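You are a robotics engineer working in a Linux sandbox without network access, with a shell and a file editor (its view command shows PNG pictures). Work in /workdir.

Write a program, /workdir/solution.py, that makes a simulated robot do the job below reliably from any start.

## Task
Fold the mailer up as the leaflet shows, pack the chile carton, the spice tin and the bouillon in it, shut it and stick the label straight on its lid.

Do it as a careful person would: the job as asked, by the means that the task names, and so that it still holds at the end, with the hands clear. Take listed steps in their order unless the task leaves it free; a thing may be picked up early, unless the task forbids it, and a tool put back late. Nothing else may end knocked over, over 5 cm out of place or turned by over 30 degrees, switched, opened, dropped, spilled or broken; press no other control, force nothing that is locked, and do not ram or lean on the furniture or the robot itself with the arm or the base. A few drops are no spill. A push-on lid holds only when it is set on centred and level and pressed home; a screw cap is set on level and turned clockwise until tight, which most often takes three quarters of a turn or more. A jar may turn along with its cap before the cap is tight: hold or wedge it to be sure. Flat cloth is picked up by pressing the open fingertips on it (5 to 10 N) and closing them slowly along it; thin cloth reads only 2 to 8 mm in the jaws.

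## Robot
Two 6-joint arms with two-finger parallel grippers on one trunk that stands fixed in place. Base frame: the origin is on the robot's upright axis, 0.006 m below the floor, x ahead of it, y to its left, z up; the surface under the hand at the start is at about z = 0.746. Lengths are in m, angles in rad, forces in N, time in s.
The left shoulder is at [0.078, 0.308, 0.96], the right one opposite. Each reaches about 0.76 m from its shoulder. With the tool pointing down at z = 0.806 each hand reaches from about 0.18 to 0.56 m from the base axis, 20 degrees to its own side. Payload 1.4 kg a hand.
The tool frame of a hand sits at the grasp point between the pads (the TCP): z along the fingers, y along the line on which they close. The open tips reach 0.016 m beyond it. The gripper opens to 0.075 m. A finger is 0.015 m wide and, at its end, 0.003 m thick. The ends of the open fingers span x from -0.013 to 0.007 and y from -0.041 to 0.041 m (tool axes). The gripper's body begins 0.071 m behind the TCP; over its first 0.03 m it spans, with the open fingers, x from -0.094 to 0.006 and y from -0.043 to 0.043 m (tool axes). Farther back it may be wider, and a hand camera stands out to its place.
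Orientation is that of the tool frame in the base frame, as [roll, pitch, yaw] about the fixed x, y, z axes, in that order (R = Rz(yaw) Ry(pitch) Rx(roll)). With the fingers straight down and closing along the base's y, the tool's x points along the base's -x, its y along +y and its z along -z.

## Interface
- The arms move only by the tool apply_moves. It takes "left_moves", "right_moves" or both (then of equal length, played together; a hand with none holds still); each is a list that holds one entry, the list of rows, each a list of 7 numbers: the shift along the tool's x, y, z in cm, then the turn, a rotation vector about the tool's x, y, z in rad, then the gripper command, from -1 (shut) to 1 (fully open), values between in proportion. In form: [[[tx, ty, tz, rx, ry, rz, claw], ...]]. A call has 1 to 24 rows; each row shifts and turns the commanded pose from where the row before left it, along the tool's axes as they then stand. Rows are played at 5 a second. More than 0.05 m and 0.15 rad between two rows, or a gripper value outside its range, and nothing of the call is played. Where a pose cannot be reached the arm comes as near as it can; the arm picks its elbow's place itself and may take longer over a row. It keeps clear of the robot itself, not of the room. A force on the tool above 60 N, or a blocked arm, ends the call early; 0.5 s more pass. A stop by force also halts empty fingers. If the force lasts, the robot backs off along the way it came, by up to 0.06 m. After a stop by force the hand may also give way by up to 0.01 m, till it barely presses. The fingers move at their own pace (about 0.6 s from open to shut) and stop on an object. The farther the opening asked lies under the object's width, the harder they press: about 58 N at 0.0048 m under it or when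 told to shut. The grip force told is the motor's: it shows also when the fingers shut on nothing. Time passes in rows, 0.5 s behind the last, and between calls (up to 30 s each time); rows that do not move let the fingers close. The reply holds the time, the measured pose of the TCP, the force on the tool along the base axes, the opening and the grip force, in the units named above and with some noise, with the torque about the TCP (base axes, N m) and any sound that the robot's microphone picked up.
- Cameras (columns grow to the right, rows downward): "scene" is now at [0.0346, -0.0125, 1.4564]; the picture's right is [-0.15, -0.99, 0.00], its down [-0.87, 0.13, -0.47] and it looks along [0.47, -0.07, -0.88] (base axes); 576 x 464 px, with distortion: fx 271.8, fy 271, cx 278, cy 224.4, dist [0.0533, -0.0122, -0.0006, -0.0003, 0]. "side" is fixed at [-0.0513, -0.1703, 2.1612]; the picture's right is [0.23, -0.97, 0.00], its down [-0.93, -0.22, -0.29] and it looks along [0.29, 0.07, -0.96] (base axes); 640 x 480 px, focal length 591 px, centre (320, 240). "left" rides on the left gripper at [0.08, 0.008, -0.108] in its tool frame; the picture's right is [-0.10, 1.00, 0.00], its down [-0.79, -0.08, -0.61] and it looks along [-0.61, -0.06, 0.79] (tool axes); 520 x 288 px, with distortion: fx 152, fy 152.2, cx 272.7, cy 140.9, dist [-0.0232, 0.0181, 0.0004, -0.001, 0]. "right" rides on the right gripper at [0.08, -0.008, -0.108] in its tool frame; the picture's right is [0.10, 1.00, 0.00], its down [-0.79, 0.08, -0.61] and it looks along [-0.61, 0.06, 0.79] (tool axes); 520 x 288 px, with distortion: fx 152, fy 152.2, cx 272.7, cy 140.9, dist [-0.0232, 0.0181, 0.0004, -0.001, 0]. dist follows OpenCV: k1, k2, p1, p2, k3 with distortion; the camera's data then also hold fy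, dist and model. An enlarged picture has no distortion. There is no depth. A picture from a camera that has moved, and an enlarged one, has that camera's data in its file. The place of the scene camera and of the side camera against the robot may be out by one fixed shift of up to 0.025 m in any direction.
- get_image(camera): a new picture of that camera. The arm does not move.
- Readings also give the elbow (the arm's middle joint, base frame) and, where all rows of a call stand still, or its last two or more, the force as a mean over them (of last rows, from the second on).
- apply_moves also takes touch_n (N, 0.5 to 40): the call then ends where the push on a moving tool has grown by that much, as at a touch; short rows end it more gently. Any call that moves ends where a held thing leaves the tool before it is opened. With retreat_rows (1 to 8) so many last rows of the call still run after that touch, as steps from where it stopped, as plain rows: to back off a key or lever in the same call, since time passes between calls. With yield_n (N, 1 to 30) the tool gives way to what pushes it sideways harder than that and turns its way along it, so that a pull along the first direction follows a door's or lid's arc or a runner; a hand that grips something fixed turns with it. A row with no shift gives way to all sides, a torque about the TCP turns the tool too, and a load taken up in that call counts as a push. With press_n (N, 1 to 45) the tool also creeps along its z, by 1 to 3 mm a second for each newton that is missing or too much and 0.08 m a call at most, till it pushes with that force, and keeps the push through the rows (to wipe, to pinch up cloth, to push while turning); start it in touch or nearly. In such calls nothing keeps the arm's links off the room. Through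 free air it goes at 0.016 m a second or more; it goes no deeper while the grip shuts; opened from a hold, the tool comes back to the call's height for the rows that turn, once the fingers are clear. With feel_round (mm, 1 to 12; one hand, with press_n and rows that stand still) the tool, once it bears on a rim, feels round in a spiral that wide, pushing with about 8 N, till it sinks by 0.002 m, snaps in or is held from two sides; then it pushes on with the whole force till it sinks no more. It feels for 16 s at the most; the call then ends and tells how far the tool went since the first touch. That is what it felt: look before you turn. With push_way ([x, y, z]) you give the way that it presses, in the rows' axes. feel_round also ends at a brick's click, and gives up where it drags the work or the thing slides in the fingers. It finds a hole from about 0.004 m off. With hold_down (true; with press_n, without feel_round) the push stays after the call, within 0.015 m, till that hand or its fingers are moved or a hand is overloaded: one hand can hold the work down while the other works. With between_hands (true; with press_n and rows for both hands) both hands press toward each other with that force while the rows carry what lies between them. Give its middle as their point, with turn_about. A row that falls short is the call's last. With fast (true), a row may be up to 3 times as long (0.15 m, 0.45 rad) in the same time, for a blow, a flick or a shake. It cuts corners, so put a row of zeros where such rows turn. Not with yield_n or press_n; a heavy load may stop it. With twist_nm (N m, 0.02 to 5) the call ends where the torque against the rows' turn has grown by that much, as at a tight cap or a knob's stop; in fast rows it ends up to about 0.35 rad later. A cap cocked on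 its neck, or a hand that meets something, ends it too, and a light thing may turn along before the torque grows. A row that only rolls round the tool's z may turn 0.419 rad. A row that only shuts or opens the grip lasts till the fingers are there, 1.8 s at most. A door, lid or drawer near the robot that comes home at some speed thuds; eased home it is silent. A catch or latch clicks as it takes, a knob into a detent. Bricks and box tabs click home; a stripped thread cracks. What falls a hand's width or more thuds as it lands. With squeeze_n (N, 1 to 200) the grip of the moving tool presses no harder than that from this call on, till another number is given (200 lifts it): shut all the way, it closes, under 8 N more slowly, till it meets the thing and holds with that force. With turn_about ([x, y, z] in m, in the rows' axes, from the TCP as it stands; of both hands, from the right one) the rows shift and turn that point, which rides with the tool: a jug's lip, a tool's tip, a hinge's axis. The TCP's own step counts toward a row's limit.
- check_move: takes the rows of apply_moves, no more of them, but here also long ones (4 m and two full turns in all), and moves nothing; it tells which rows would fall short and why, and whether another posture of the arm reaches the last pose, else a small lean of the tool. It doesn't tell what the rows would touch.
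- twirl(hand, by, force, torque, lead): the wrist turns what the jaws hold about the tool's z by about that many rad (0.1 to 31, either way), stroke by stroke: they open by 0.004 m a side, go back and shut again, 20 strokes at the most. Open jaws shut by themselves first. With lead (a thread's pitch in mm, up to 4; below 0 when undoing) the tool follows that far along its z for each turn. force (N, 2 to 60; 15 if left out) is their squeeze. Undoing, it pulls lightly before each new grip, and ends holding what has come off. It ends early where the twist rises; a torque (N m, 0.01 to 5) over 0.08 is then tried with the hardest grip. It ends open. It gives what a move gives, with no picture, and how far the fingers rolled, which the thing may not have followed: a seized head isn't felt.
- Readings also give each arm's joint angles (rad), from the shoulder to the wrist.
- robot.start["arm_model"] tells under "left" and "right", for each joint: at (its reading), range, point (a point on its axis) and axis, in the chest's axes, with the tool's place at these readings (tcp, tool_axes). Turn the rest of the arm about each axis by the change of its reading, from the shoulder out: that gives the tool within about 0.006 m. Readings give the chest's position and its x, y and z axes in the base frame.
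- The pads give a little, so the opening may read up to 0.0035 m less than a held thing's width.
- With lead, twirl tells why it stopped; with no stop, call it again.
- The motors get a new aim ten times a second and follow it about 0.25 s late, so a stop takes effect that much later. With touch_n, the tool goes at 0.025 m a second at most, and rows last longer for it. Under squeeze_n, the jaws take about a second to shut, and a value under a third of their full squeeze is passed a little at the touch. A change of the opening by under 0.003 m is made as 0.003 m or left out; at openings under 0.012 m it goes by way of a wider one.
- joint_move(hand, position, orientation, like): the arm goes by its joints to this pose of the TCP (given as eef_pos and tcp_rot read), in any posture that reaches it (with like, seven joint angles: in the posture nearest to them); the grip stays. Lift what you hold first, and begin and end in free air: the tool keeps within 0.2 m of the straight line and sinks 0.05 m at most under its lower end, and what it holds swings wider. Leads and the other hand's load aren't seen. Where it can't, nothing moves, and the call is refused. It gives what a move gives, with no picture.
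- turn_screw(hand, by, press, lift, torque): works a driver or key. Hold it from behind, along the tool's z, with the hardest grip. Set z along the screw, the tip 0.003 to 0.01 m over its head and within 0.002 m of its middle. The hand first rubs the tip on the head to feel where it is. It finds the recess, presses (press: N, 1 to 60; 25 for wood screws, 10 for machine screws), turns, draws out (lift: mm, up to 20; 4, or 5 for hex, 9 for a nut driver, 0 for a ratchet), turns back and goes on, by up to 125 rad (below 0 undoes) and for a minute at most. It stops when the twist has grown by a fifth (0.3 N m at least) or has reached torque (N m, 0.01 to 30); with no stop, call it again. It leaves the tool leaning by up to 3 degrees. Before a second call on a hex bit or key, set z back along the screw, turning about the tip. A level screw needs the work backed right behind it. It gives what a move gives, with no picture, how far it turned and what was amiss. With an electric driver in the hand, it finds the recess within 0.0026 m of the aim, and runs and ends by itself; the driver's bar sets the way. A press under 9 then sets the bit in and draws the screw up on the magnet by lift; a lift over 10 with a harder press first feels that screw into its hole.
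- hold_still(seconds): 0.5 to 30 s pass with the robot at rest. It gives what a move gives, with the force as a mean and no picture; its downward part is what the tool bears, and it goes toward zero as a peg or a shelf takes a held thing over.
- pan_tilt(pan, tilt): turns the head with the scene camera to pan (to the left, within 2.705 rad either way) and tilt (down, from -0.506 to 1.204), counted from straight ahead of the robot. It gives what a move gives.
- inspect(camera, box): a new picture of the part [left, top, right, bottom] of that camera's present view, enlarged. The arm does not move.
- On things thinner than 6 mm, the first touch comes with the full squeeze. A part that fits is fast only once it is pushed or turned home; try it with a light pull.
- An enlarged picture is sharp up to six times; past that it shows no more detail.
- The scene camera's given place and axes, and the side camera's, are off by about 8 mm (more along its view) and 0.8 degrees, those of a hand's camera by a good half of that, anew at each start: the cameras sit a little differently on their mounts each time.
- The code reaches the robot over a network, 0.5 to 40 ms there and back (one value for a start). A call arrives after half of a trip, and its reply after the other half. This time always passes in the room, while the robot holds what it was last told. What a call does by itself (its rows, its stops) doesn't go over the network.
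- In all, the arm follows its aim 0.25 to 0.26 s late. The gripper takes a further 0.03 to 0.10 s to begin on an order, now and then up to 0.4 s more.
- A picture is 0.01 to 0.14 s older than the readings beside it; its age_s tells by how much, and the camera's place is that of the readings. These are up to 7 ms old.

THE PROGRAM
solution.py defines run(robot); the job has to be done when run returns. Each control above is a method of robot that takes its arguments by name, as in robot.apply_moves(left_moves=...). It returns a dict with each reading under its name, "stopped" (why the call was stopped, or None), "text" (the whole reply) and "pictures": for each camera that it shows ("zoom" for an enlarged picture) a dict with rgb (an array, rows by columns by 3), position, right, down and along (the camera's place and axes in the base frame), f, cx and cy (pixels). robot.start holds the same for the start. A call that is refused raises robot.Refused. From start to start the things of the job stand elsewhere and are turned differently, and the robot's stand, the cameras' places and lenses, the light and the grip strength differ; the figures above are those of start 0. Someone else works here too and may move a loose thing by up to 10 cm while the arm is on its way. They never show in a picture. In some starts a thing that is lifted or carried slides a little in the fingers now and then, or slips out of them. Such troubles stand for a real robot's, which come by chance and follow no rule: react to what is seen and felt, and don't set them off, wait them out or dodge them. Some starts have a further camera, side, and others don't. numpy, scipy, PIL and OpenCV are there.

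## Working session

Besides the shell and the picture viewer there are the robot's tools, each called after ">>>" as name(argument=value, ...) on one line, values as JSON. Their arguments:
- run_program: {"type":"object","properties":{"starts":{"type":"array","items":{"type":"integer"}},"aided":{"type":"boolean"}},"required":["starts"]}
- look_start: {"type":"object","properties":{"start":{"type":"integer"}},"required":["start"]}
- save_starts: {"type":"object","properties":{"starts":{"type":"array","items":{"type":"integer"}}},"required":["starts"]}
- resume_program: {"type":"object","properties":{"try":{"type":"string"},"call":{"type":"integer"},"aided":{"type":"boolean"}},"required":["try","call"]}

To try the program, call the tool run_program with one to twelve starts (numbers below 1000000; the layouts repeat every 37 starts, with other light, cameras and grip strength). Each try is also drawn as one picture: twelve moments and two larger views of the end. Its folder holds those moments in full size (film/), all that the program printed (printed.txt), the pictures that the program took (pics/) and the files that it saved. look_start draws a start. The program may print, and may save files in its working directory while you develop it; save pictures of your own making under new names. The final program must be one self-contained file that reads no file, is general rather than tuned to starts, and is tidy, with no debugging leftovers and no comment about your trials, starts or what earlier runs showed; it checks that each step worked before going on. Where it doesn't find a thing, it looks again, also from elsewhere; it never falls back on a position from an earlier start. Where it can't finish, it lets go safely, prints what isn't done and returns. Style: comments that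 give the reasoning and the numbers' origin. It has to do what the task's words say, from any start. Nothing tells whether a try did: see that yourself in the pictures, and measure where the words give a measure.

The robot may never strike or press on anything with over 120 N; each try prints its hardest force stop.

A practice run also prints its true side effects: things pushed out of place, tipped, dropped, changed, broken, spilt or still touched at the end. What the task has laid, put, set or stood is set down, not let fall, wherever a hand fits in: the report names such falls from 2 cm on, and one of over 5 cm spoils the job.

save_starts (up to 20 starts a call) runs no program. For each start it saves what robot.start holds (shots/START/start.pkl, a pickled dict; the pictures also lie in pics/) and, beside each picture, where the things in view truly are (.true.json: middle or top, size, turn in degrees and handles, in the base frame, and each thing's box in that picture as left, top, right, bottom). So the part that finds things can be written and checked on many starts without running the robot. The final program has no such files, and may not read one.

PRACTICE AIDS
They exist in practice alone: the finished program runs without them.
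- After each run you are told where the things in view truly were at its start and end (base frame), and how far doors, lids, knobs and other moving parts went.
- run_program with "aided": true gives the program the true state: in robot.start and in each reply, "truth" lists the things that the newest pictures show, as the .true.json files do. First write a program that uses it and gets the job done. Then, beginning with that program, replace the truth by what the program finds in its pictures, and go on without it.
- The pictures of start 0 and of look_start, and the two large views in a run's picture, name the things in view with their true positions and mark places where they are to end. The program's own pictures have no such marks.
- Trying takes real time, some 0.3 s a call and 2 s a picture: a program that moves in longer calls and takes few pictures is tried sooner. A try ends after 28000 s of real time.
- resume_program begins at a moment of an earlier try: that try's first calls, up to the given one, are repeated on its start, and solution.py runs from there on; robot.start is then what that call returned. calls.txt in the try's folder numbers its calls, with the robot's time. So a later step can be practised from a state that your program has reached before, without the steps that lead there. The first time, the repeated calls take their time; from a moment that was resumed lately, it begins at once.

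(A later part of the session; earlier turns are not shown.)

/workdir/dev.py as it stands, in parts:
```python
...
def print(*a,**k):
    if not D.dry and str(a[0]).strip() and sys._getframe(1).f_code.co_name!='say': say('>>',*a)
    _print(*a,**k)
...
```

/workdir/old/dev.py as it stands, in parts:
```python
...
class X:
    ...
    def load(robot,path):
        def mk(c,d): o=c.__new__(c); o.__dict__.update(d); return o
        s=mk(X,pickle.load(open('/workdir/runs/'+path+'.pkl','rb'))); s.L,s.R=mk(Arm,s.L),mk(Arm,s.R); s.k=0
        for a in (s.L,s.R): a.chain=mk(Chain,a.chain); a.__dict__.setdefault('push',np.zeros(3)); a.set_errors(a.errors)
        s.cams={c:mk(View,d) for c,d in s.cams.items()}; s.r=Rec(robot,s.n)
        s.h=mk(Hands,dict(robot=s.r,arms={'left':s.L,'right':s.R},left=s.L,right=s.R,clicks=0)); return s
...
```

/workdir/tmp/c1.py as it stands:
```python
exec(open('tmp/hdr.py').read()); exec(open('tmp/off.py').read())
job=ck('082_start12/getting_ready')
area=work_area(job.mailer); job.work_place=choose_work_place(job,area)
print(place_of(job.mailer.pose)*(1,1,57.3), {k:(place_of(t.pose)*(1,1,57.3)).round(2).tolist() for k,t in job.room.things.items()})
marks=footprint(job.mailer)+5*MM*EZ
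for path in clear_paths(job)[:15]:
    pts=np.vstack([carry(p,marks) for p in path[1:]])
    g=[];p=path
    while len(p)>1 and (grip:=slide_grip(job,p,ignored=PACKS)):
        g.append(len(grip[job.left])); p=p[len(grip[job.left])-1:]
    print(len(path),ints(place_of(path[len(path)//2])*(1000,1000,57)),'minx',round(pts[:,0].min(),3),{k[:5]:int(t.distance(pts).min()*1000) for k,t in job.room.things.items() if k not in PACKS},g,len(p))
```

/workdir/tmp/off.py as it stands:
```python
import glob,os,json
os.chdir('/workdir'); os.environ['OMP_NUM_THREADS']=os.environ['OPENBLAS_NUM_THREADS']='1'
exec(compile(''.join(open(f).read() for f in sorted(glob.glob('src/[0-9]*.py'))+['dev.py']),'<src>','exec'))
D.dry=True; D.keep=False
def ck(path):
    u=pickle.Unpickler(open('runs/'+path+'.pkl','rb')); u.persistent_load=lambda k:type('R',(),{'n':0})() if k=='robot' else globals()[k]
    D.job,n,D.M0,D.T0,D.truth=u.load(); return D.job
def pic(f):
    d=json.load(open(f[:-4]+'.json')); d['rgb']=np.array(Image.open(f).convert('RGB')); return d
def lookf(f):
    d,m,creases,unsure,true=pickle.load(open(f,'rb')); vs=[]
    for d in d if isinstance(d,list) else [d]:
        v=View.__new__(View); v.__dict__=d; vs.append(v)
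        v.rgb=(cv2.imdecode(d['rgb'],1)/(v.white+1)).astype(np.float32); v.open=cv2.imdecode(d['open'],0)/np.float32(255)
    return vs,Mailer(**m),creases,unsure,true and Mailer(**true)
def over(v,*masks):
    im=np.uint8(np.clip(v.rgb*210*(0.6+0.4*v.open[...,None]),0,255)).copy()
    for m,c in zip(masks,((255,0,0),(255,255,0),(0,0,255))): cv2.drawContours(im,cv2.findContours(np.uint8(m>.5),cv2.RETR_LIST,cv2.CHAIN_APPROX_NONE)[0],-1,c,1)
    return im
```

```bash
cd /workdir && cat src/15_arm.py; sed -i '1s/.*/exec(open("tmp\/off.py").read())/' tmp/c1.py; timeout 560 python3 tmp/c1.py 2>&1 | tail -20
```

```text
# Every hand pose below is that of the middle of the fingers' end, in the tool's axes.
TIP = frame(pos=(1 * MM, 0, 16 * MM))

# A moving joint trails its command by about this much (rad), which is its friction over its stiffness.
FRICTION_LAG = np.array([4, 21, 12, 11, 13, 11]) * MM
STIFFNESS = np.array([80, 80, 80, 10, 10, 10])       # N m a rad, from the force readings when pressing on the table

# Expected size of each error of an arm: a shift and a turn of each of its six links (a joint's zero is the
# turn about its axis), joint zeros, play, sag per N m of gravity, and the shift and turn of the camera's mount.
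ERROR_SIZES = np.concatenate([np.tile([0.0015] * 3 + [0.008] * 3, 6), [0.015, 0.015, 0.02, 0.04, 0.04, 0.04],
                              [0.003] * 6, [1e-6, 0.0015, 0.0015, 0.008, 0.008, 1e-6], [0.004] * 3 + [0.008] * 3])
MOUNT_ERROR = slice(54, 60)
NO_LOAD = np.zeros((0, 3))


class Arm:
    """What is known of one arm: its errors, its last reading and the command it holds."""

    def __init__(self, side, start):
        self.side = side
        self.sign = 1 if side == "right" else -1        # its side along the mailer's x
        self.chain = Chain(start["arm_model"][side], np.array(start["chest position"]))
        self.set_errors(np.zeros(len(ERROR_SIZES)))
        self.lag = FRICTION_LAG.copy()
        self.way = np.zeros(6)      # which way each joint was last driven, -1 to 1
        self.trim = np.zeros(6)     # what the readings asked to be added to the command
        self.push = np.zeros(3)     # the force (N) that the fingertips are to exert
        self.claw = 1.0
        self.holding = False
        self.load = NO_LOAD         # points on what it carries, in the hand's frame
        self.mount = None           # its camera's told pose in the hand's frame
        self.read(start)
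        self.adopt()

    def read(self, reply):
        rot = Rotation.from_euler("xyz", reply[self.side + "_tcp_rot"]).as_matrix()
        self.told = frame(rot, reply[self.side + "_eef_pos"])
        self.q = self.chain.solve(self.told)[0]
        self.width = reply[self.side + "_grip_width"]
        self.force = np.array(reply.get(self.side + "_mean force", reply[self.side + "_force"]))

    def adopt(self):
        """Take the measured pose as the commanded one, as the robot does after a stop."""
        self.command, self.aim, self.goal = self.told, self.q, self.pose
        self.way, self.trim, self.push = np.zeros(6), np.zeros(6), np.zeros(3)

    def set_errors(self, errors):
        self.errors = errors
        self.offsets = errors[36:42] + np.sum(errors[:36].reshape(6, 6)[:, 3:] * self.chain.axes, axis=1)
        self.bends = [frame(pos=point) @ small_pose(v) @ frame(pos=-point)
                      for point, v in zip(self.chain.points, errors[:36].reshape(6, 6))]

    def weight_torques(self, q):
        """Gravity's torque at each joint, from rough link masses (kg); the calibration scales it."""
        tool, points, axes = self.chain.links(q)
        places = np.array([points[0], (points[1] + points[2]) / 2, (points[2] + points[3]) / 2, points[4],
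                           carry(tool, self.chain.wrist), carry(tool, [-0.04, 0, -0.08])])
        masses = np.triu(np.tile([0, 1.4, 1.0, 0.45, 0.35, 0.7], (6, 1)))
        levers = masses @ places - masses.sum(1)[:, None] * points
        return 9.81 * (axes[:, 1] * levers[:, 0] - axes[:, 0] * levers[:, 1])

    def true_pose(self, q, way=0, torques=None):
        """Where the fingertips truly are at these joint readings."""
        zeros, play, sag = self.errors[36:54].reshape(3, 6)
        angles = q + zeros + play * way + sag * (self.weight_torques(q) if torques is None else torques)
        pose = np.eye(4)
        for bend, point, axis, angle in zip(self.bends, self.chain.points, self.chain.axes, angles - self.chain.zero):
            rot = turn(axis, angle)
            pose = pose @ bend @ frame(rot, point - rot @ point)
        return pose @ self.chain.tool @ TIP

    @property
    def pose(self):
        return self.true_pose(self.q, self.way)

    def angles_for(self, pose, way=0):
        """The joint readings at which the fingertips are truly at this pose, and their margin to the limits."""
        nominal = pose @ inverse(TIP)
        for _ in range(3):
            q = self.chain.solve(nominal)[0]
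            nominal = pose @ inverse(self.true_pose(q, way)) @ self.chain.pose(q)
        return self.chain.solve(nominal)

    def roughly(self, pose):
        """As angles_for, but quicker and to a degree or so: for planning."""
        q, margin = self.chain.solve(pose @ inverse(TIP))
        return q - self.offsets, margin

    def lead_for(self, q, push):
        """How far each joint's command has to lead for the fingertips to exert a force."""
        tool, points, axes = self.chain.links(q)
        return np.cross(axes, (tool @ TIP)[:3, 3] - points) @ push / STIFFNESS

    def row_to(self, q):
        """The row that brings the joints to q: each is led by its friction lag the way it is going."""
        self.way = np.clip(self.way + (q - self.aim) / 0.002, -1, 1)
        self.aim = q
        lead = self.lag * self.way + self.trim + self.lead_for(q, self.push)
        pose = self.chain.pose(np.clip(q + lead, *(self.chain.limits + (0.02, -0.02)).T))
        step, self.command = inverse(self.command) @ pose, pose
        spin = Rotation.from_matrix(step[:3, :3]).as_rotvec()
        return [*map(float, 100 * step[:3, 3]), *map(float, spin), float(self.claw)]


def halves(row):
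    """Two rows that together make this one."""
    shift, spin = np.array(row[:3]) / 2, np.array(row[3:6]) / 2
    later = Rotation.from_rotvec(-spin).apply(shift)
    return [[*map(float, part), *map(float, spin), row[6]] for part in (shift, later)]


def pointing(along, edge):
    """Tool axes with the fingers pointing along one direction and their straight edge (camera side) toward another."""
    z = unit(along)
    x = unit(edge - z * (z @ edge))
    return np.column_stack([x, np.cross(z, x), z])


def leaning(arm, out, back=0, spin=0):
    """Tool axes (in the mailer's) of a hand that leans to its own side and back toward the robot, in degrees.
    Its camera is on the robot's side; a spin of 90 brings that to the hand's own side."""
    return (turn(EY, arm.sign * out * DEG) @ turn(EX, back * DEG) @ turn(EZ, arm.sign * spin * DEG)
            @ pointing(-EZ, -EY))


def claw_for(opening):
    return float(np.clip(opening / 0.0375 - 1, -1, 1))


class Step:
    """A pose for the fingertips, the force (N) and the opening (m) they are to have there, and the fewest rows to it."""

    def __init__(self, pose, push=None, opening=None, rows=1, folds=None):
        self.pose, self.push, self.opening, self.rows, self.folds = pose, push, opening, rows, folds

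    def held(self, seconds):
        return [self, Step(self.pose, self.push, rows=round(5 * seconds), folds=self.folds)]


class Hands:
    """Moves both arms along paths of true fingertip poses."""

    def __init__(self, robot):
        self.robot = robot
        self.arms = {side: Arm(side, robot.start) for side in SIDES}
        self.left, self.right = self.arms["left"], self.arms["right"]
        self.clicks = 0

    def read(self, reply):
        self.clicks += reply["text"].count("click")
        for arm in self.arms.values():
            arm.read(reply)

    def play(self, rows, **options):
        try:
            reply = self.robot.apply_moves(**{arm.side + "_moves": [r] for arm, r in rows.items()}, **options)
        except self.robot.Refused as refusal:
            reply = self.robot.hold_still(seconds=0.5) | {"stopped": str(refusal)}
        self.read(reply)
        short = [arm for arm in rows if arm.side + " hand out of reach" in reply["text"]]
        for arm in self.arms.values() if reply["stopped"] else short:
            self.restate(arm)
        return reply["stopped"] or ("out of reach" if short else None)

    def restate(self, arm):
        """After a stop or a row that fell short the robot's commanded pose is unknown: give it outright."""
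        angles = Rotation.from_matrix(arm.told[:3, :3]).as_euler("xyz")
        arm.adopt()
        try:
            self.read(self.robot.joint_move(hand=arm.side, position=arm.told[:3, 3].tolist(), orientation=angles.tolist()))
        except self.robot.Refused:
            pass

    def move(self, paths, pace=0.025, by_joints=False, rest=2, **options):
        """Take each arm through its steps (equally many for each), at up to `pace` m a row; tell why it stopped."""
        paths = {arm: [s if isinstance(s, Step) else Step(s) for s in (path if isinstance(path, list) else [path])]
                 for arm, path in paths.items()}
        rows = {arm: [] for arm in paths}
        for steps in zip(*paths.values()):
            legs = [(arm, step, arm.angles_for(step.pose, arm.way)[0]) for arm, step in zip(paths, steps)]
            count = 1
            for arm, step, angles in legs:
                # A row may turn 0.15 rad; 0.1 leaves room for the friction leads changing sides.
                gap = inverse(arm.goal) @ step.pose
                spin = max(np.linalg.norm(rotvec(gap[:3, :3])), *np.abs(angles - arm.aim))
                count = max(count, step.rows, np.linalg.norm(gap[:3, 3]) / pace, spin / 0.1)
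            count = int(np.ceil(count))
            for arm, step, angles in legs:
                aim, push, claw = arm.aim, arm.push, arm.claw
                if np.allclose(step.pose, arm.goal):
                    angles = aim
                for t in np.arange(1, count + 1) / count:
                    if step.push is not None:
                        arm.push = push + t * (step.push - push)
                    if step.opening is not None:
                        arm.claw = claw + t * (claw_for(step.opening) - claw)
                    if by_joints or angles is aim:
                        rows[arm].append(arm.row_to(aim + t * (angles - aim)))
                    else:
                        rows[arm].append(arm.row_to(arm.angles_for(blend(arm.goal, step.pose, t), arm.way)[0]))
                arm.goal = step.pose
        for arm in rows:
            rows[arm] += [[0.0] * 6 + [float(arm.claw)]] * rest
        holds = {arm: Step(arm.goal, arm.push, rows=3) for arm in self.arms.values() if arm not in rows and arm.push.any()}
        stopped = self.play_all(rows, **options)
        if stopped and holds:       # a stop also lets off the hand that stood still
            self.move(holds)
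        return stopped

    def play_all(self, rows, **options):
        """Play any number of rows, halving those that are too long for one."""
        steps, todo = [], list(zip(*rows.values()))
        while todo:
            step = todo.pop(0)
            if all(np.linalg.norm(row[:3]) < 4.9 and np.linalg.norm(row[3:6]) < 0.148 for row in step):
                steps.append(step)
            else:
                todo[:0] = zip(*map(halves, step))
        for first in range(0, len(steps), 24):
            stopped = self.play(dict(zip(rows, map(list, zip(*steps[first:first + 24])))), **options)
            if stopped:
                return stopped
        return None

    def settle(self, *arms, within=0.8 * MM, tries=3):
        """In free air: correct the command by the readings until the fingertips are where they should be."""
        for _ in range(tries):
            off = [arm for arm in arms if np.linalg.norm(arm.pose[:3, 3] - arm.goal[:3, 3]) > within]
            if not off:
                return
            for arm in off:
                error = arm.aim - arm.q
                moves = np.abs(error) > 0.0012
                onward = moves & (error * arm.way > 0)
                arm.trim = np.clip(np.where(onward, arm.trim + error, np.where(moves, 0, arm.trim)), -0.03, 0.03)
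                arm.way = np.where(moves & ~onward, np.sign(error), arm.way)
            self.play_all({arm: [arm.row_to(arm.aim), arm.row_to(arm.aim)] for arm in off})


place 38,13,-82
[  0.4476   0.1749 132.2272] {'leaflet': [0.79, -0.16, -90.56], 'label feeder': [0.53, -0.29, -95.21], 'chile carton': [0.35, 0.49, -10.22], 'spice tin': [0.46, 0.46, 104.54], 'bouillon': [0.37, -0.17, -36.35]}
27 294,246,-154 minx 0.056 {'leafl': 21, 'label': 137} [11, 7, 9, 3] 1
27 294,296,-154 minx 0.056 {'leafl': 28, 'label': 137} [11, 7, 9, 3] 1
27 344,296,-154 minx 0.106 {'leafl': 23, 'label': 137} [10, 7, 10, 3] 1
27 294,196,-154 minx 0.056 {'leafl': 15, 'label': 134} [11, 7, 9, 3] 1
27 344,246,-154 minx 0.106 {'leafl': 11, 'label': 137} [11, 7, 10, 2] 1
27 394,296,-154 minx 0.156 {'leafl': 12, 'label': 137} [9, 8, 12] 1
27 294,146,-154 minx 0.056 {'leafl': 10, 'label': 90} [11, 7, 9, 3] 1
27 344,196,-154 minx 0.106 {'leafl': 5, 'label': 117} [12, 10, 7] 1
27 294,96,-154 minx 0.056 {'leafl': 3, 'label': 48} [8, 11, 9, 2] 1
27 344,146,-154 minx 0.106 {'leafl': 2, 'label': 72} [13, 11, 5] 1
27 394,246,-154 minx 0.156 {'leafl': 1, 'label': 137} [10, 7, 12] 1
27 344,96,-154 minx 0.106 {'leafl': 1, 'label': 25} [7, 8, 13, 2] 1
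27 444,296,-154 minx 0.184 {'leafl': -1, 'label': 137} [8, 7, 8, 7] 1
27 394,196,-154 minx 0.156 {'leafl': -3, 'label': 106} [13, 5, 11] 1
27 394,146,-154 minx 0.156 {'leafl': -9, 'label': 58} [13, 6, 10] 1
```

```bash
cd /workdir && cat src/49_packs.py; W=200 ./lg 2 425 506 | grep -v "recheck.*True\|travel |\s*$" | uniq | head -50
```

```text
# -------------------------------------------------------- handling the packs

def pack_grip(pack, back, skew=0):
    """The hand's pose in a pack's frame: it leans back along the pack, with the fingertips 6 mm over the table."""
    return frame(turn(EZ, skew * DEG) @ turn(EY, back * DEG) @ pointing(-EZ, EX), (0, 0, 6 * MM - pack.half[2]))


def pack_pick(job, name, back, skew):
    """The easiest way to pick up a pack, with the fingers up to `skew` degrees askew: its strain and the manoeuvre."""
    pack = job.room.things[name]

    def pick(arm, end):
        def make(back, skew, opening):
            at = pack.pose @ pack_grip(pack, back, end + skew)
            return [Step(shifted(at, 0.045 * EZ), opening=opening), Step(at, rows=4), Step(shifted(at, 0.025 * EZ), rows=3)]

        return Manoeuvre(arm, make, {name: 40}, back=back, skew=(0, -skew, skew), opening=(0.075, 2 * pack.half[1] + 0.016, 0.075))

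    return job.easiest(pick(arm, end) for arm in (job.left, job.right) for end in (0, 180))


@contextmanager
def picked_up(job, name, pick):
    """Take a pack, and give the hand's pose against it. After trouble on the way it is put back, if it is still held."""
    arm, pack = pick.arm, job.room.things[name]
    above, at, lifted = pick.steps()
    job.travel(arm, above.pose, above.opening, rest=2)
    job.hands.settle(arm, within=1.5 * MM)
    if job.has_moved(name, arm):
        raise Trouble(f"the {name} has moved")
    job.move(arm, [at])
    job.grip(arm, 15)
    if abs(arm.width - 2 * pack.half[1]) > 0.008:
        raise Trouble(f"the fingers have missed the {name}")
    del job.room.things[name]
    try:
        job.move(arm, [lifted])
        arm.load = carry(inverse(at.pose) @ pack.pose, np.sign(BALL) * (pack.half + 6 * MM))
        yield pack_grip(pack, pick.settings["back"], pick.settings["skew"])
    except Trouble:
        job.hands.move({arm: Step(arm.goal, rows=5)})
        if arm.claw == -1 and arm.width > 0.035 and arm.pose[2, 3] > at.pose[2, 3] + 0.01:
            job.travel(arm, above.pose)
            job.move(arm, [at])
        raise
    finally:
        arm.load = NO_LOAD


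def bare_table(job, arm):
    """A test for points: do all lie on bare table? That is as pale as it is round the mailer; the floor is darker."""
    def test(points):
        return np.any([view.sample(view.project(points)[None], light) > 0.8 for view, light in seen], axis=0).all()

    seen = []
    for view in (job.eyes.view(), job.eyes.view(arm)):
        light = soft(view.rgb.min(-1)) * view.open
        around = view.sample(view.project(carry(job.mailer.pose, EDGE_POINTS + 0.03 * EDGE_NORMALS))[None], light)
        seen.append((view, light / max(np.percentile(around, 80), 0.75)))
    return test


def is_handy(job, arm, name, pose):
    return sum(job.strains(arm, [Step(shifted(pose, 0.045 * EZ), opening=0.075), Step(pose)], {name: 200}).values()) < 4


def free_spots(job, name, arm, keep_out):
    """Poses on the table for a pack, the nearest first; those from which an arm could not pack it come last."""
    pack, is_bare = job.room.things[name], bare_table(job, arm)
    others = np.vstack([keep_out, *(carry(thing.pose, np.sign(BALL) * (thing.half + 0.02))
                                    for other, thing in job.room.things.items() if other != name)]) * (1, 1, 0)
    places = [(*(arm.chain.points[0, :2] + polar(reach, heading)), (heading + 180 + askew) * DEG)
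              for heading, reach, askew in product(range(-60, 61, 5), np.arange(0.28, 0.57, 0.02), (0, -30, 30))]
    for handy, place in product((True, False), sorted(places, key=lambda place: np.linalg.norm(place[:2] - pack.pose[:2, 3]))):
        spot = Block(on_table(*place, job.room.table + pack.half[2]), 2 * pack.half)
        if (spot.distance(others + spot.pose[2, 3] * EZ).min() > 0.022 and is_bare(carry(spot.pose, CUBE[::2] * pack.half))
                and is_handy(job, arm, name, spot.pose @ pack_grip(pack, 29)) == handy):
            yield spot.pose


def shove(job, name):
    """Push a pack that no hand can take toward the middle of a hand's reach, with the shut fingers."""
    pack = job.room.things[name]

    def push(arm):
        radial = (pack.pose[:3, 3] - arm.chain.points[0]) * (1, 1, 0)
        wanted = 0.38 * unit(unit(radial) + 0.5 * EX) - radial
        # Pushed square on the middle of a side, it goes straight.
        way, half = max(((sign * pack.pose[:3, i], pack.half[i]) for i in (0, 1) for sign in (1, -1)), key=lambda side: side[0] @ wanted)

        def make(gap, out, back, spin):
            rot, behind = turn(EZ, -np.pi / 2) @ leaning(arm, out, back, spin), pack.pose[:3, 3] - half * way + (0.009 - pack.half[2]) * EZ
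            return [Step(frame(rot, behind + along * way + up * EZ), None, 0, rows) for along, up, rows in (
                (-gap, 0.04, 1), (-gap, 0, 4), (0.06, 0, 12), (0.04, 0.04, 3))]

        return Manoeuvre(arm, make, {name: 200}, gap=(0.03, 0.01, 0.03), out=(0, -60, 60), back=(0, -50, 62), spin=(0, -120, 120))

    job.perform(job.easiest(push(arm) for arm in (job.left, job.right))[1])


def set_aside(job, name, keep_out):
    """Move a pack to where it is clear of some points and handy for packing; or at least toward that."""
    pack = job.room.things[name]
    strain, pick = pack_pick(job, name, (15, -30, 45), 10)
    if strain > 12:
        return shove(job, name)
    arm, grip = pick.arm, pack_grip(pack, pick.settings["back"], pick.settings["skew"])
    blank = carry(job.mailer.pose, footprint(job.mailer))       # with an awkward grip, only a halfway place may be in reach
    ways = (spot @ frame(turn(EZ, end)) @ grip for points in (keep_out, blank) for spot in free_spots(job, name, arm, points) for end in (0, np.pi))
    down = next((pose for pose in ways if is_handy(job, arm, name, pose)), None)
    if down is None:
        raise Trouble(f"there is no free place for the {name}")
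    with picked_up(job, name, pick):
        job.travel(arm, shifted(down, 0.025 * EZ))
        job.move(arm, [Step(shifted(down, -MM * EZ), rows=5)])
    job.room.things[name] = Block(down @ inverse(grip), 2 * pack.half)
    job.withdraw(arm)


# Where each pack is to lie (mm along the mailer's x): side by side, a fingertip apart, and 10 mm clear of where
# the lid's wings come down.
PACK_PLACES = {"chile carton": -53, "spice tin": 2, "bouillon": 56}


def pack_lowering(job, arm, name, size, grip):
    def make(lean):
        def at(x, z):
            """The fingers are thick at the height of the rim: beside a wall they lean away from it."""
            tilt = -np.sign(x) * lean * DEG
            middle = (x * MM, 3 * MM, z * MM + (CARD + size[2] + size[1] * abs(tilt)) / 2)
            return job.mailer.pose @ frame(turn(EY, tilt) @ turn(EZ, -np.pi / 2), middle) @ grip

        x = PACK_PLACES[name]
        aside = 9 * (abs(x) < 20)
        return [Step(at(0.5 * x + aside, 80)), Step(at(0.9 * x + aside, 30)), Step(at(x + aside, 3), rows=3),
                Step(at(x, -1), rows=3), Step(at(x, -1), opening=size[1] + 0.005, rows=3),
                Step(at(0.9 * x, 24), rows=3), Step(at(0.5 * x, 90))]

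    return Manoeuvre(arm, make, dict.fromkeys(PACKS, 60), lean=(0, 0, 16))


def put_in(job, name):
    # The hand leans back, or the fingers' slanting edge would meet the open lid.
    strain, pick = pack_pick(job, name, (29, 26, 46), 6)
    if strain > 12:
        return set_aside(job, name, around(job.mailer.corners(), 0.04))
    arm, size = pick.arm, 2 * job.room.things[name].half
    with picked_up(job, name, pick) as grip:
        job.travel(arm, job.steps_for(pack_lowering(job, arm, name, size, grip))[0].pose, rest=2)
        job.look()
        # It may have slid between the fingers on the way.
        match, held = fit_pack(job.eyes.view(arm), name, Block(arm.pose @ inverse(grip), size), free=(0, 4))
        if match > 0.7:
            grip = shifted(grip, -(grip @ inverse(arm.pose) @ held)[0, 3] * EX)
        steps = job.steps_for(pack_lowering(job, arm, name, size, grip))
        job.move(arm, steps[:2])
        job.hands.settle(arm, within=1.5 * MM)
        job.move(arm, steps[2:4])
    job.move(arm, steps[4:5])
    arm.holding, job.room.things[name] = False, Block(steps[3].pose @ inverse(grip), size)
    job.room.things[name].pose[:3, :3] = turn(EZ, place_of(job.mailer.pose)[2] - np.pi / 2)
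    job.move(arm, steps[5:], rest=0)


def is_packed(job, name):
    """Whether a pack lies on the floor, clear of the lid's wings and of its tuck flap."""
    job.find(name)
    x, y, _ = carry(inverse(job.mailer.pose), job.room.things[name].corners()).T / MM
    return np.abs(x).max() < 88 and -62 < y.min() and y.max() < 68 and abs(x.mean() - PACK_PLACES[name]) < 15


def packing(job):
    making_room(job)
    for name in PACKS:
        insist(job, f"pack the {name}", lambda: is_packed(job, name), lambda: put_in(job, name), tries=7)
    job.hiding = [carry(inverse(job.mailer.pose), job.room.things.pop(name).corners(3 * MM)) for name in PACKS]


426 put_in l2,2,7 e1,0,1 f2,1,-2 w47.7/15 | MAI419,77,735/-93/0 CAR430,129,745/-4/0 TIN422,73,746/-4/1
427 put_in l2,2,7 e1,1,1 f1,1,-2 | MAI419,78,735/-93/0 CAR431,131,745/-4/0 TIN422,73,745/-4/0
428 put_in l1,2,98 e6,7,4 f-1,0,-1 |
429 insist l1,2,128 e5,7,6 f0,0,-1 |
easiest r pack_pick 26,6,0 plate:29
easiest r pack_pick -30,8,0 plate:5
443 picked_up r375,-179,5 e-3,-8,0 f0,0,2 | BOU217,-286,741/-82/0
444 picked_up r375,-179,5 e-4,-6,0 f-1,0,2 w46.2/10 | BOU216,-287,742/-77/0
445 picked_up r375,-179,30 e1,-1,-3 f0,1,-2 w46.2/10 | BOU220,-291,764/-77/2
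!! 446 set_aside stopped in row 7 (right hand): the held thing left the tool; the commanded pose is now the measured one
448 set_aside r457,-177,148 e1,0,0 f0,-1,0 | BOU241,-343,741/-77/0
449 picked_up r457,-177,148 e1,0,0 f0,0,0 |
>> While trying to pack the bouillon: stopped in row 7 (right hand): the held thing left the tool; the commanded pose is now the measured one.
450 insist r457,-177,233 e12,15,-10 f1,-1,-2 |
454 look 0.98 0.8,1.5/-0.3
easiest r pack_pick 26,4,0 label feeder:7
462 picked_up r432,-153,5 e0,-6,-2 f-1,0,5 | BOU260,-340,756/-71/90
463 picked_up r432,-153,5 e0,-1,-2 f-1,0,2 w15.5/12 | BOU241,-347,757/-74/90
>> While trying to pack the bouillon: the fingers have missed the bouillon.
464 insist r432,-153,90 e1,7,3 f0,-1,-1 | BOU241,-347,756/-75/90
468 look 0.98 0.8,1.6/-0.3
469 recheck bouillon None False 0.41
471 recheck bouillon None False 0.42
473 recheck bouillon left None 0.00
475 recheck bouillon right False 0.41
478 recheck bouillon None False 0.42
480 recheck bouillon left False 0.44
483 recheck bouillon None False 0.43
485 recheck bouillon right False 0.45
488 recheck bouillon None False 0.43
490 recheck bouillon left False 0.58
493 recheck bouillon None False 0.42
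495 recheck bouillon right None 0.00
498 recheck bouillon None False 0.42
500 recheck bouillon left None 0.00
503 recheck bouillon None False 0.42
505 recheck bouillon right False 0.52
FAIL Trouble('the bouillon is not to be seen') phases:2821 packing:1768 insist:1401 is_packed:1760 find:1352
```

```bash
cd /workdir && cat > tmp/c2.py <<'E'
import pickle,glob,numpy as np
np.set_printoptions(precision=1,suppress=True,linewidth=170)
L=np.array([4,21,12,11,13,11])
tot0=[];tot1=[];tot2=[]
for d in sorted(glob.glob('runs/082_*')):
    lags=pickle.load(open(d+'/lags.pkl','rb'))
    for s,v in lags.items():
        e,w,q,t=(np.array(x) for x in zip(*v)); e=e*1000
        n=20
        fit=np.array([np.linalg.lstsq(np.c_[w[:n,j],np.ones(n)],e[:n,j],rcond=None)[0] for j in range(6)])
        r0=e-L*w; r1=e-fit[:,0]*w-fit[:,1]
        tot0.append(r0[:n]); tot1.append(r1[:n])
        print(d[9:],s[0],'lag',fit[:,0].round(),'off',fit[:,1].round())
print(np.vstack(tot0).std(0),np.vstack(tot1).std(0))
E
python3 tmp/c2.py; grep -v "recheck.*True" runs/082_start33/log.txt | sed -n '/== getting/,$p' | head -14 | cut -c1-150; W=200 ./lg 26 613 650 | grep -v "travel |\s*$" | head -20
```

```text
start12 l lag [ 3. 18. 13. 11. 13. 12.] off [ 1.  0. -4. -1.  0.  1.]
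start12 r lag [ 4. 22. 13. 11. 12. 12.] off [-1. -3. -1. -2. -1.  0.]
start16 l lag [ 3. 18. 14. 15. 13.  9.] off [-1. -1. -4. -0. -2. -0.]
start16 r lag [ 4. 22. 13. 10. 15. 10.] off [ 0. -3. -1. -1. -1.  3.]
start19 l lag [ 6. 19. 14. 13. 15. 10.] off [-1. -1.  1. -4. -0.  1.]
start19 r lag [ 2. 19. 11.  9. 14. 11.] off [ 1.  2. -7.  1. -2. -0.]
start2 l lag [ 4. 19. 13. 12. 12. 13.] off [ 1. -3. -1.  1. -1.  2.]
start2 r lag [ 4. 19. 12.  9. 13. 10.] off [-0. -3. -3.  2. -0. -1.]
start21 l lag [ 4. 22. 14. 14. 13. 10.] off [ 0. -3. -1. -4. -0. -0.]
start21 r lag [ 3. 17. 11. 10. 14. 12.] off [-1.  1. -3. -2. -1.  1.]
start23 l lag [ 4. 21. 13. 14. 14. 11.] off [ 1. -1. -4.  2. -2. -1.]
start23 r lag [ 5. 17. 12. 11. 13.  8.] off [ 0.  2. -4. -1. -1.  1.]
start25 l lag [ 4. 18. 12. 11. 14. 12.] off [-2.  1. -4. -2. -3. -2.]
start25 r lag [ 4. 22. 14.  9. 14.  8.] off [-3.  0. -4. -2. -0. -1.]
start26 l lag [ 4. 18. 12. 12. 14. 11.] off [ 1. -0. -4. -0. -2.  1.]
start26 r lag [ 5. 18. 14. 13. 13. 10.] off [-0.  1. -2. -1. -2.  1.]
start28 l lag [ 5. 20. 11. 11. 13. 10.] off [ 2. -5.  1. -3.  0.  1.]
start28 r lag [ 5. 17. 14. 12. 12. 12.] off [-3.  3. -7.  1. -2. -1.]
start33 l lag [ 4. 18. 11. 12. 15. 11.] off [-0.  1.  1. -4. -2. -0.]
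start33 r lag [ 3. 18. 13. 11. 13. 12.] off [ 1. -1.  1. -4. -1.  2.]
start34 l lag [ 4. 20. 13. 11. 13. 11.] off [ 1.  0. -4. -2. -1.  1.]
start34 r lag [ 3. 19. 13. 10. 13. 11.] off [ 1. -2.  0. -2. -3.  1.]
start35 l lag [ 3. 19.  9. 12. 15. 10.] off [-0. -3. -2. -2. -0.  0.]
start35 r lag [ 5. 18. 14. 11. 13. 11.] off [ 1. -1. -3. -0. -2.  2.]
[3.5 6.3 6.3 6.2 3.8 3.8] [3.1 5.5 5.7 5.7 3.6 3.5]
== getting_ready call 103 t127 cpu8
place 43,24,-76
easiest l pack_pick -30,10,0 plate:8
>> While trying to move the spice tin out of the way: there is no free place for the spice tin.
easiest l pack_pick -30,10,0 plate:8
>> While trying to move the spice tin out of the way: there is no free place for the spice tin.
easiest l pack_pick -30,10,0 plate:8
>> While trying to move the spice tin out of the way: there is no free place for the spice tin.
easiest l pack_pick -30,10,0 plate:8
>> While trying to move the spice tin out of the way: there is no free place for the spice tin.
easiest l pack_pick -30,10,0 plate:8
>> While trying to move the spice tin out of the way: there is no free place for the spice tin.
>> While trying to bring the mailer within reach: could not move the spice tin out of the way.
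easiest l pack_pick -30,10,0 plate:8
613 look 0.95 lid84+4 tuck95-5 Rw92-11
== shutting call 613 t1270 cpu155
label offset None
615 recheck label feeder None True 1.00 err 0,0,0/-0
easiest r label_transfer -15,75,31 plate:47
easiest r label_transfer -25,75,40 plate:40
easiest l label_transfer -70,75,46 plate:47
easiest r label_transfer -25,75,40 plate:40
619 look 0.95 lid84+4
621 turn_box l-90,65,44 e3,2,7 f-1,-3,0 r90,-65,44 e-2,0,-5 f0,2,-2 | MAI404,19,740/-74/0 CAR403,76,751/-165/0 TIN408,19,750/-165/0 BOU432,-38,750/-166/0
622 plan_transfer l-65,90,74 e5,5,7 f-1,-1,-1 |
624 plan_transfer r65,-90,74 e-5,7,2 f0,0,-2 |
629 look 0.92
travel strain take_label r 0,40,40 plate:40
634 recheck label feeder right True 0.89 err 1,2,0/1
!! 635 take_label right hand out of reach, approached as far as the arm can: row 1 (row 1: the arm would meet the robot's body; short by 0.012 m and 0.0 rad)
636 take_label r303,-288,94 e0,0,0 f0,0,-1 |
>> While trying to lay the label on the lid: out of reach.
637 insist r303,-288,124 e-1,7,2 f1,-1,-1 |
travel strain insist r 45,45,0
```

```bash
cd /workdir && cat src/60_lid.py; W=200 ./lg 26 549 614 | grep -v "travel |\s*$" | grep -v "recheck" | sed 's/ f[-0-9,]*//g' | cut -c1-170 | tail -32
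```

```text
# ------------------------------------------------------------------- the lid

def flap_turn(job, arm, name, farthest, rest, **free):
    """Take a flap of the lid between the fingers and turn it: a push against its unbroken crease would fold the lid instead."""
    mailer = job.mailer

    def make(x, lean, y=291, give=0):
        def at(angle, off=0, load=0, **more):
            folds = {name: angle, "lid": mailer.angles["lid"] - give * load}
            rot = turn(EZ, -arm.sign * lean * DEG) @ pointing(-EY, arm.sign * EX)
            pose = mailer.pose @ mailer.folded(folds)[name] @ frame(rot, np.array([arm.sign * x, y, 0]) * MM)
            # The tuck flap would take the lid along, so that is pushed back meanwhile, by `give` degrees.
            return Step(pose @ frame(pos=-off * MM * EZ), mailer.way((give and 2.2 + give / 13) * load * EY), folds=folds, **more)

        now = mailer.angles[name]
        *turning, last = (at(angle, load=1, opening=0) for angle in np.linspace(now + 30, farthest + 6 * fold.tries, 4))
        return [at(now, 55, opening=0.06), at(now), *turning, *last.held(5), at(rest), at(rest, opening=0.04, rows=4), at(rest, 55)]

    def play(job, arm, steps):
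        job.move(arm, steps[:1])
        job.grip(arm, 30)
        job.move(arm, steps[1:])
        arm.holding = False

    fold = Fold(arm, make, {name: 70}, {name: rest}, rest - 12, play, lean=(70, 30, 90), **free)
    return fold


def wing_push(job, arm):
    """Push a wing farther round by its middle. It is to rest square: under 85 degrees it would catch on the side wall,
    and over 100 it would come down on the packs."""
    mailer, name = job.mailer, arm.side + " lid wing"

    def make(**leans):
        def behind(angle, load=0.0, off=0):
            # The lid gives way to the push, and the finger has to follow or it would slide past the crease.
            folds = {name: angle, "lid": mailer.angles["lid"] + load * np.interp(angle, (60, 95, 150), (9, 0, -7 - deeper))}
            wing = mailer.folded(folds)[name]
            at = carry(wing, np.array([arm.sign * np.interp(angle, (40, 100), (134, 129)), 200, -6]) * MM) / MM
            return Step(mailer.hand(at, swayed(arm, leans, angle / 160), (0, 0, off)), mailer.way(2.2 * load * wing[:3, 2]), 0,
                        3, folds | {name: max(angle, now)})

        now = mailer.angles[name]
        deeper = min(0.6 * fold.tries, 1.2) * np.clip(92 - now, 0, 18)       # a degree of the lid makes about one of the wing's rest
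        *pushes, last = (behind(angle, min((angle - now) / 35, 1)) for angle in np.linspace(now + 15, 158, 7))
        return [behind(now - 25, off=45), behind(now - 25), *pushes, *last.held(8), behind(125, 0.4), behind(75), behind(70, off=45)]

    def play(job, arm, steps):
        job.move(arm, steps)
        fold.least = max(90 - 3 * fold.tries, 82)      # the pictures tell a wing's angle only to some degrees

    fold = Fold(arm, make, {name: 12}, {name: 90}, 95, play, **swaying(out=(55, 20, 85), back=(0, -25, 45), spin=(0, -90, 130)))
    return fold


def lid_flaps(job):
    # Resting at about 64 degrees, the tuck flap will press on the front wall from within and so hold the lid shut.
    flap = job.easiest(flap_turn(job, arm, "tuck flap", 115, 64, x=(55, 0, 62), give=(10, 1, 20)) for arm in (job.right, job.left))[1]
    for arm, first in ((flap.arm, [flap]), (job.other(flap.arm), [])):
        wing = flap_turn(job, arm, arm.side + " lid wing", 68, 40, x=(126, 122, 130), y=(212, 200, 222))
        # The front wall is locked by now: holding it with a lean outward would tip the box.
        fold_in_turn(job, partial(by_front_wall, upright=92, force=20), *first, wing, wing_push(job, arm))


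def flap_guide(job, arm):
    """Bring the lid down with its corner between the open fingers: the rear tip bears on the lid and the front one bends the
    tuck flap. The flap's end comes level with the front wall at 64 degrees of the lid, and passes behind it if bent by over 103."""
    mailer = job.mailer
    now, rest = mailer.angles["lid"], mailer.angles["tuck flap"]

    def make(x, out):
        def on(lid, flap, behind, ahead, off=0, gap=None):
            """The tips are `behind` and `ahead` of the crease, the front one maybe `off` the flap; or the rear one is a `gap` from it."""
            folds = {"lid": lid, "tuck flap": flap}
            top, face = (mailer.folded(folds)[name] for name in folds)
            rear, front = (carry(panel, np.array([arm.sign * x, 259 + y, -1.5 - z]) * MM) for panel, y, z in ((top, -behind, 0), (face, ahead, off)))
            gap = rear - front if gap is None else gap
            # The pushes that balance both creases (N m): the flap's takes 0.08 and 0.0025 a degree, the lid's 0.01 a degree up to 0.3,
            # and more as the wings begin to rub.
            on_flap = 0 if off else (0.08 + 0.0025 * (flap - rest)) / (ahead * MM)
            moment = min(0.01 * (lid - now), 0.3) + np.interp(lid, (45, 70), (0, 0.15))
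            on_lid = max(moment / MM - on_flap * (ahead + polar(129.5, flap)[0]), 0) / (129.5 - behind)
            rot = turn(EX, np.arctan2(gap[2], gap[1])) @ leaning(arm, out, 0, 90)
            return Step(mailer.hand((front + gap / 2) / MM, rot, (6, 0, 0)), mailer.way(on_lid * top[:3, 2] + on_flap * face[:3, 2]),
                        np.linalg.norm(gap), 3, folds)

        # At first the front tip works alone, and the lid follows by about half of what the flap is bent.
        first, second = (on(max(now, min(now + lid, 54)), rest + flap, 0, 44, off, 0.066 * EY) for lid, flap, off in ((0, 0, 2), (10, 24, 0)))
        bending = [on(max(lid, now, min(now + 22, 54)), *more) for lid, *more in (
            (22, 100, 20, 44), (30, 103, 24, 45), (38, 106, 28, 45), (44, 112, 32, 44), (50, 118, 37, 42), (56, 120, 40, 41),
            (62, 120, 40, 39), (68, 118, 40, 37), (74, 111, 40, 34))]
        shut = on(92, 90, 20, 0, 20)
        return [*moved([first], 0.03 * EZ), first, second, *bending, on(78, 100, 35, 15, 15),
                *Step(shut.pose, -11 * EZ, shut.opening, 8, shut.folds).held(8), shut, *moved([shut], 0.05 * EZ)]

    return Manoeuvre(arm, make, {"tuck flap": 45, "lid": 45, "front wall": 12}, x=(15, -10, 55), out=(25, 0, 50))


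def stop_finger(job, arm, end, x):
    """Set the shut fingers against the front wall (`end` is -1) or the back wall (1), in line with a push that would slide the box."""
    def make(x, out, back, spin):
        return [Step(job.mailer.hand((x, end * y, z), leaning(arm, out, back, spin)), opening=0, rows=3) for y, z in ((90, 75), (90, 44), (71, 44))]

    return Manoeuvre(arm, make, dict.fromkeys(("lid", "back wall", "front wall"), 25),
                     x=(x, x - 25, x + 25), out=(40, 0, 75), back=(10 - 10 * end, -20, 45), spin=(70, -90, 130))


def lid_press(job, arm):
    """Press the lid's front edge down."""
    def make(x, out, back, spin):
        above, on, down, off = (job.mailer.hand((arm.sign * x, *at), leaning(arm, out, back, spin)) for at in (
            (-42, 140), (-48, 85), (-50, 65), (-50, 140)))
        return [Step(above, opening=0), Step(on, -4 * EZ, rows=8, folds={"lid": 82}), Step(down, rows=6, folds={"lid": 92}),
                *Step(down, -11 * EZ, rows=3, folds={"lid": 92}).held(8), Step(down, NO_PUSH, rows=3, folds={"lid": 92}), Step(off, rows=5)]

    return Manoeuvre(arm, make, dict.fromkeys(PANELS, 15), x=(0, -10, 60), out=(10, 0, 50), back=(5, -10, 35), spin=(20, -60, 130))


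def tuck_in(job):
    """The box is light: the guiding hand first draws it forward and later pushes it back, unless the other hand is in the way."""
    def guided(steps, end, later=[]):
        above, near, on = job.steps_for(stop_finger(job, other, end, arm.sign * guide.settings["x"]), [Step(arm.goal), *steps, *later])
        job.reach(other, above)
        job.move(other, [near, on], rest=0)
        axes, leads[other] = mailer.pose[:3, :3].T, np.zeros(3)
        for step in steps:
            job.bear_on({arm: step, other: on}, {arm: np.diag((0.6, 1, 1)) @ axes, other: axes[1:2]}, leads)
            if np.linalg.norm((step.pose - arm.pose)[:3, 3]) > 0.014 and np.linalg.norm(leads[arm]) > 0.025:
                raise Trouble("the lid has caught on a wall")
        for step in later:
            job.rub({arm: step})
        job.move(other, [near], rest=0)

    guide, mailer, leads = job.easiest(flap_guide(job, arm) for arm in (job.right, job.left))[1], job.mailer, {}
    arm, other, before = guide.arm, job.other(guide.arm), mailer.angles["lid"]
    job.reach(arm, guide.steps()[0])
    job.look_if_still()
    steps, job.steadying = guide.steps(), other
    job.move(arm, steps[:1])
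    job.hands.settle(arm)
    change = next(count for count, step in enumerate(steps[1:], 2) if step.folds["lid"] >= 38)      # only then is there room behind the lid
    try:
        job.move(arm, steps[1:2], rest=0)
        if change > 2:
            guided(steps[2:change], -1)
            job.park(other)
            job.look()
            mailer.angles |= steps[change - 1].folds
            steps = guide.steps()
        guided(steps[change:12], 1, steps[12:])
    except Trouble:     # the lid's corner is still between the fingers, and would be dragged along
        job.rub({arm: Step(arm.pose, NO_PUSH, 0.075, 4)})
        job.rub({arm: Step(frame(steps[0].pose[:3, :3], (*arm.pose[:2, 3], job.room.table + 0.24)), rows=12)})
        mailer.angles |= {"lid": max(before, 0.55 * mailer.angles["lid"]), "tuck flap": 70}
        raise
    mailer.angles |= {"lid": 91, "tuck flap": 90}


def keep_shut(job):
    insist(job, "shut the lid", lambda: job.mailer.angles["lid"] > 86,
           lambda: job.perform(job.easiest(lid_press(job, arm) for arm in (job.left, job.right))[1]), ["lid"])


def shutting(job):
    def attempt():
        if job.mailer.angles["lid"] < 25:      # farther down, the lid covers the front wall by which the mailer is held
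            lid_flaps(job)
        tuck_in(job)

    # Unless the flap holds it from within, the lid springs back to about 60 degrees.
    insist(job, "tuck in the flap", lambda: job.mailer.angles["lid"] > 76, attempt, ["lid", "tuck flap"], tries=4)
    job.hiding = []
    job.covered |= {"tuck flap", "left lid wing", "right lid wing"}
    job.mailer.angles |= {"left lid wing": 90, "right lid wing": 90}
    keep_shut(job)


579 guided l-9,-12,136 e-3,-16,-13 r-6,53,44 e1,25,1 | MAI427,16,740/-91/0 CAR437,72,751/179/0 TIN428,16,750/179/0 BOU438,-45,750/178/0 lid51 tuck102
580 guided l-8,-11,129 e-7,-17,-13 r-6,48,44 e1,28,2 | MAI425,17,740/-92/0 CAR436,72,751/178/0 TIN426,16,750/178/0 BOU434,-44,750/177/0 tuck109
581 guided l-7,-8,130 e-8,-19,-17 r-6,45,44 e1,30,2 | MAI424,17,740/-93/0 CAR436,73,751/177/0 TIN425,17,750/178/0 BOU433,-44,750/177/0 lid54
582 guided l-6,-6,133 e-8,-21,-19 r-6,43,44 e1,31,2 | tuck112
583 guided l-5,-4,136 e-9,-22,-21 r-6,43,44 e1,32,2 |
584 guided l-5,-8,126 e-11,-20,-19 r-6,43,44 e1,31,2 | lid57 tuck115
585 guided l-4,-8,127 e-11,-20,-20 r-6,43,44 e1,31,2 |
586 guided l-2,-8,128 e-13,-20,-22 r-6,43,44 e1,31,2 |
587 guided l-1,-8,129 e-14,-20,-22 w44.7/2 r-6,43,44 e1,31,2 |
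588 guided l-1,-12,120 e-14,-18,-19 w42.0/2 r-6,43,44 e1,31,2 | lid61 tuck119
589 guided l0,-13,119 e-16,-17,-19 w42.0/2 r-6,43,44 e1,31,2 |
590 guided l1,-15,118 e-16,-16,-20 r-6,43,44 e1,31,2 |
591 guided l3,-16,118 e-17,-15,-20 w42.0/2 r-6,43,44 e1,31,2 |
592 guided l3,-19,109 e-17,-12,-18 w42.0/2 r-6,43,44 e2,33,2 | MAI425,17,740/-93/0 CAR437,72,751/177/0 TIN426,16,750/178/0 BOU434,-45,750/177/0 lid66
593 guided l4,-22,108 e-17,-10,-17 w42.0/2 r-6,43,44 e2,32,2 | MAI425,16,740/-93/0 CAR436,72,751/177/0
594 guided l4,-24,106 e-18,-9,-16 w42.0/2 r-7,43,44 e2,32,2 | MAI424,17,740/-93/0 CAR436,72,751/178/0
595 guided l4,-24,106 e-18,-9,-16 w42.0/2 r-7,43,44 e2,32,2 |
596 guided l4,-29,97 e-18,-4,-14 w43.0/2 r-7,43,44 e2,33,2 | MAI425,16,740/-92/0 CAR436,71,751/178/0 TIN426,15,750/178/0 BOU435,-46,750/177/0 lid70
597 guided l5,-34,95 e-17,0,-12 w43.0/4 r-7,43,44 e2,32,2 | MAI424,16,740/-92/0 CAR435,71,751/178/0 TIN425,15,750/179/0 BOU434,-46,750/177/0
598 guided l6,-38,93 e-17,2,-10 w43.0/2 r-7,43,44 e1,31,2 | MAI423,16,740/-92/0 CAR434,71,751/178/0 BOU434,-46,750/178/0
599 guided l6,-41,91 e-18,4,-9 w43.0/3 r-7,43,44 e1,30,3 | MAI422,16,740/-91/0 CAR433,71,751/179/0 TIN424,15,750/179/0 BOU433,-46,750/178/0
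600 guided l-10,-52,84 e-5,-10,-8 | MAI403,20,740/-90/0 CAR413,75,751/-179/0 TIN406,19,750/-179/0 BOU417,-42,750/180/0 lid82 tuck97
601 guided l-10,-64,63 e-4,4,5 w46.2/26 | MAI405,18,740/-89/0 CAR415,75,751/-179/0 TIN408,18,750/-179/0 BOU419,-43,750/180/0 lid86
603 guided l-10,-64,63 e-4,4,5 w46.2/26 |
604 guided l-10,-64,63 e-3,4,6 w46.2/26 | CAR415,74,751/-179/0 BOU420,-43,750/180/0
605 guided l-10,-64,113 e-8,-8,-9 | BOU419,-43,750/180/0 lid84
606 guided r-6,90,44 e-7,4,-2 | MAI403,18,740/-89/0 CAR413,74,751/-179/0 TIN406,18,750/-179/0 BOU418,-43,750/180/0
607 insist l-10,-64,143 e4,4,10 |
609 insist r-6,90,74 e-6,4,-6 |
613 look 0.95 lid84+4 tuck95-5 Rw92-11
== shutting call 613 t1270 cpu155
label offset None
```

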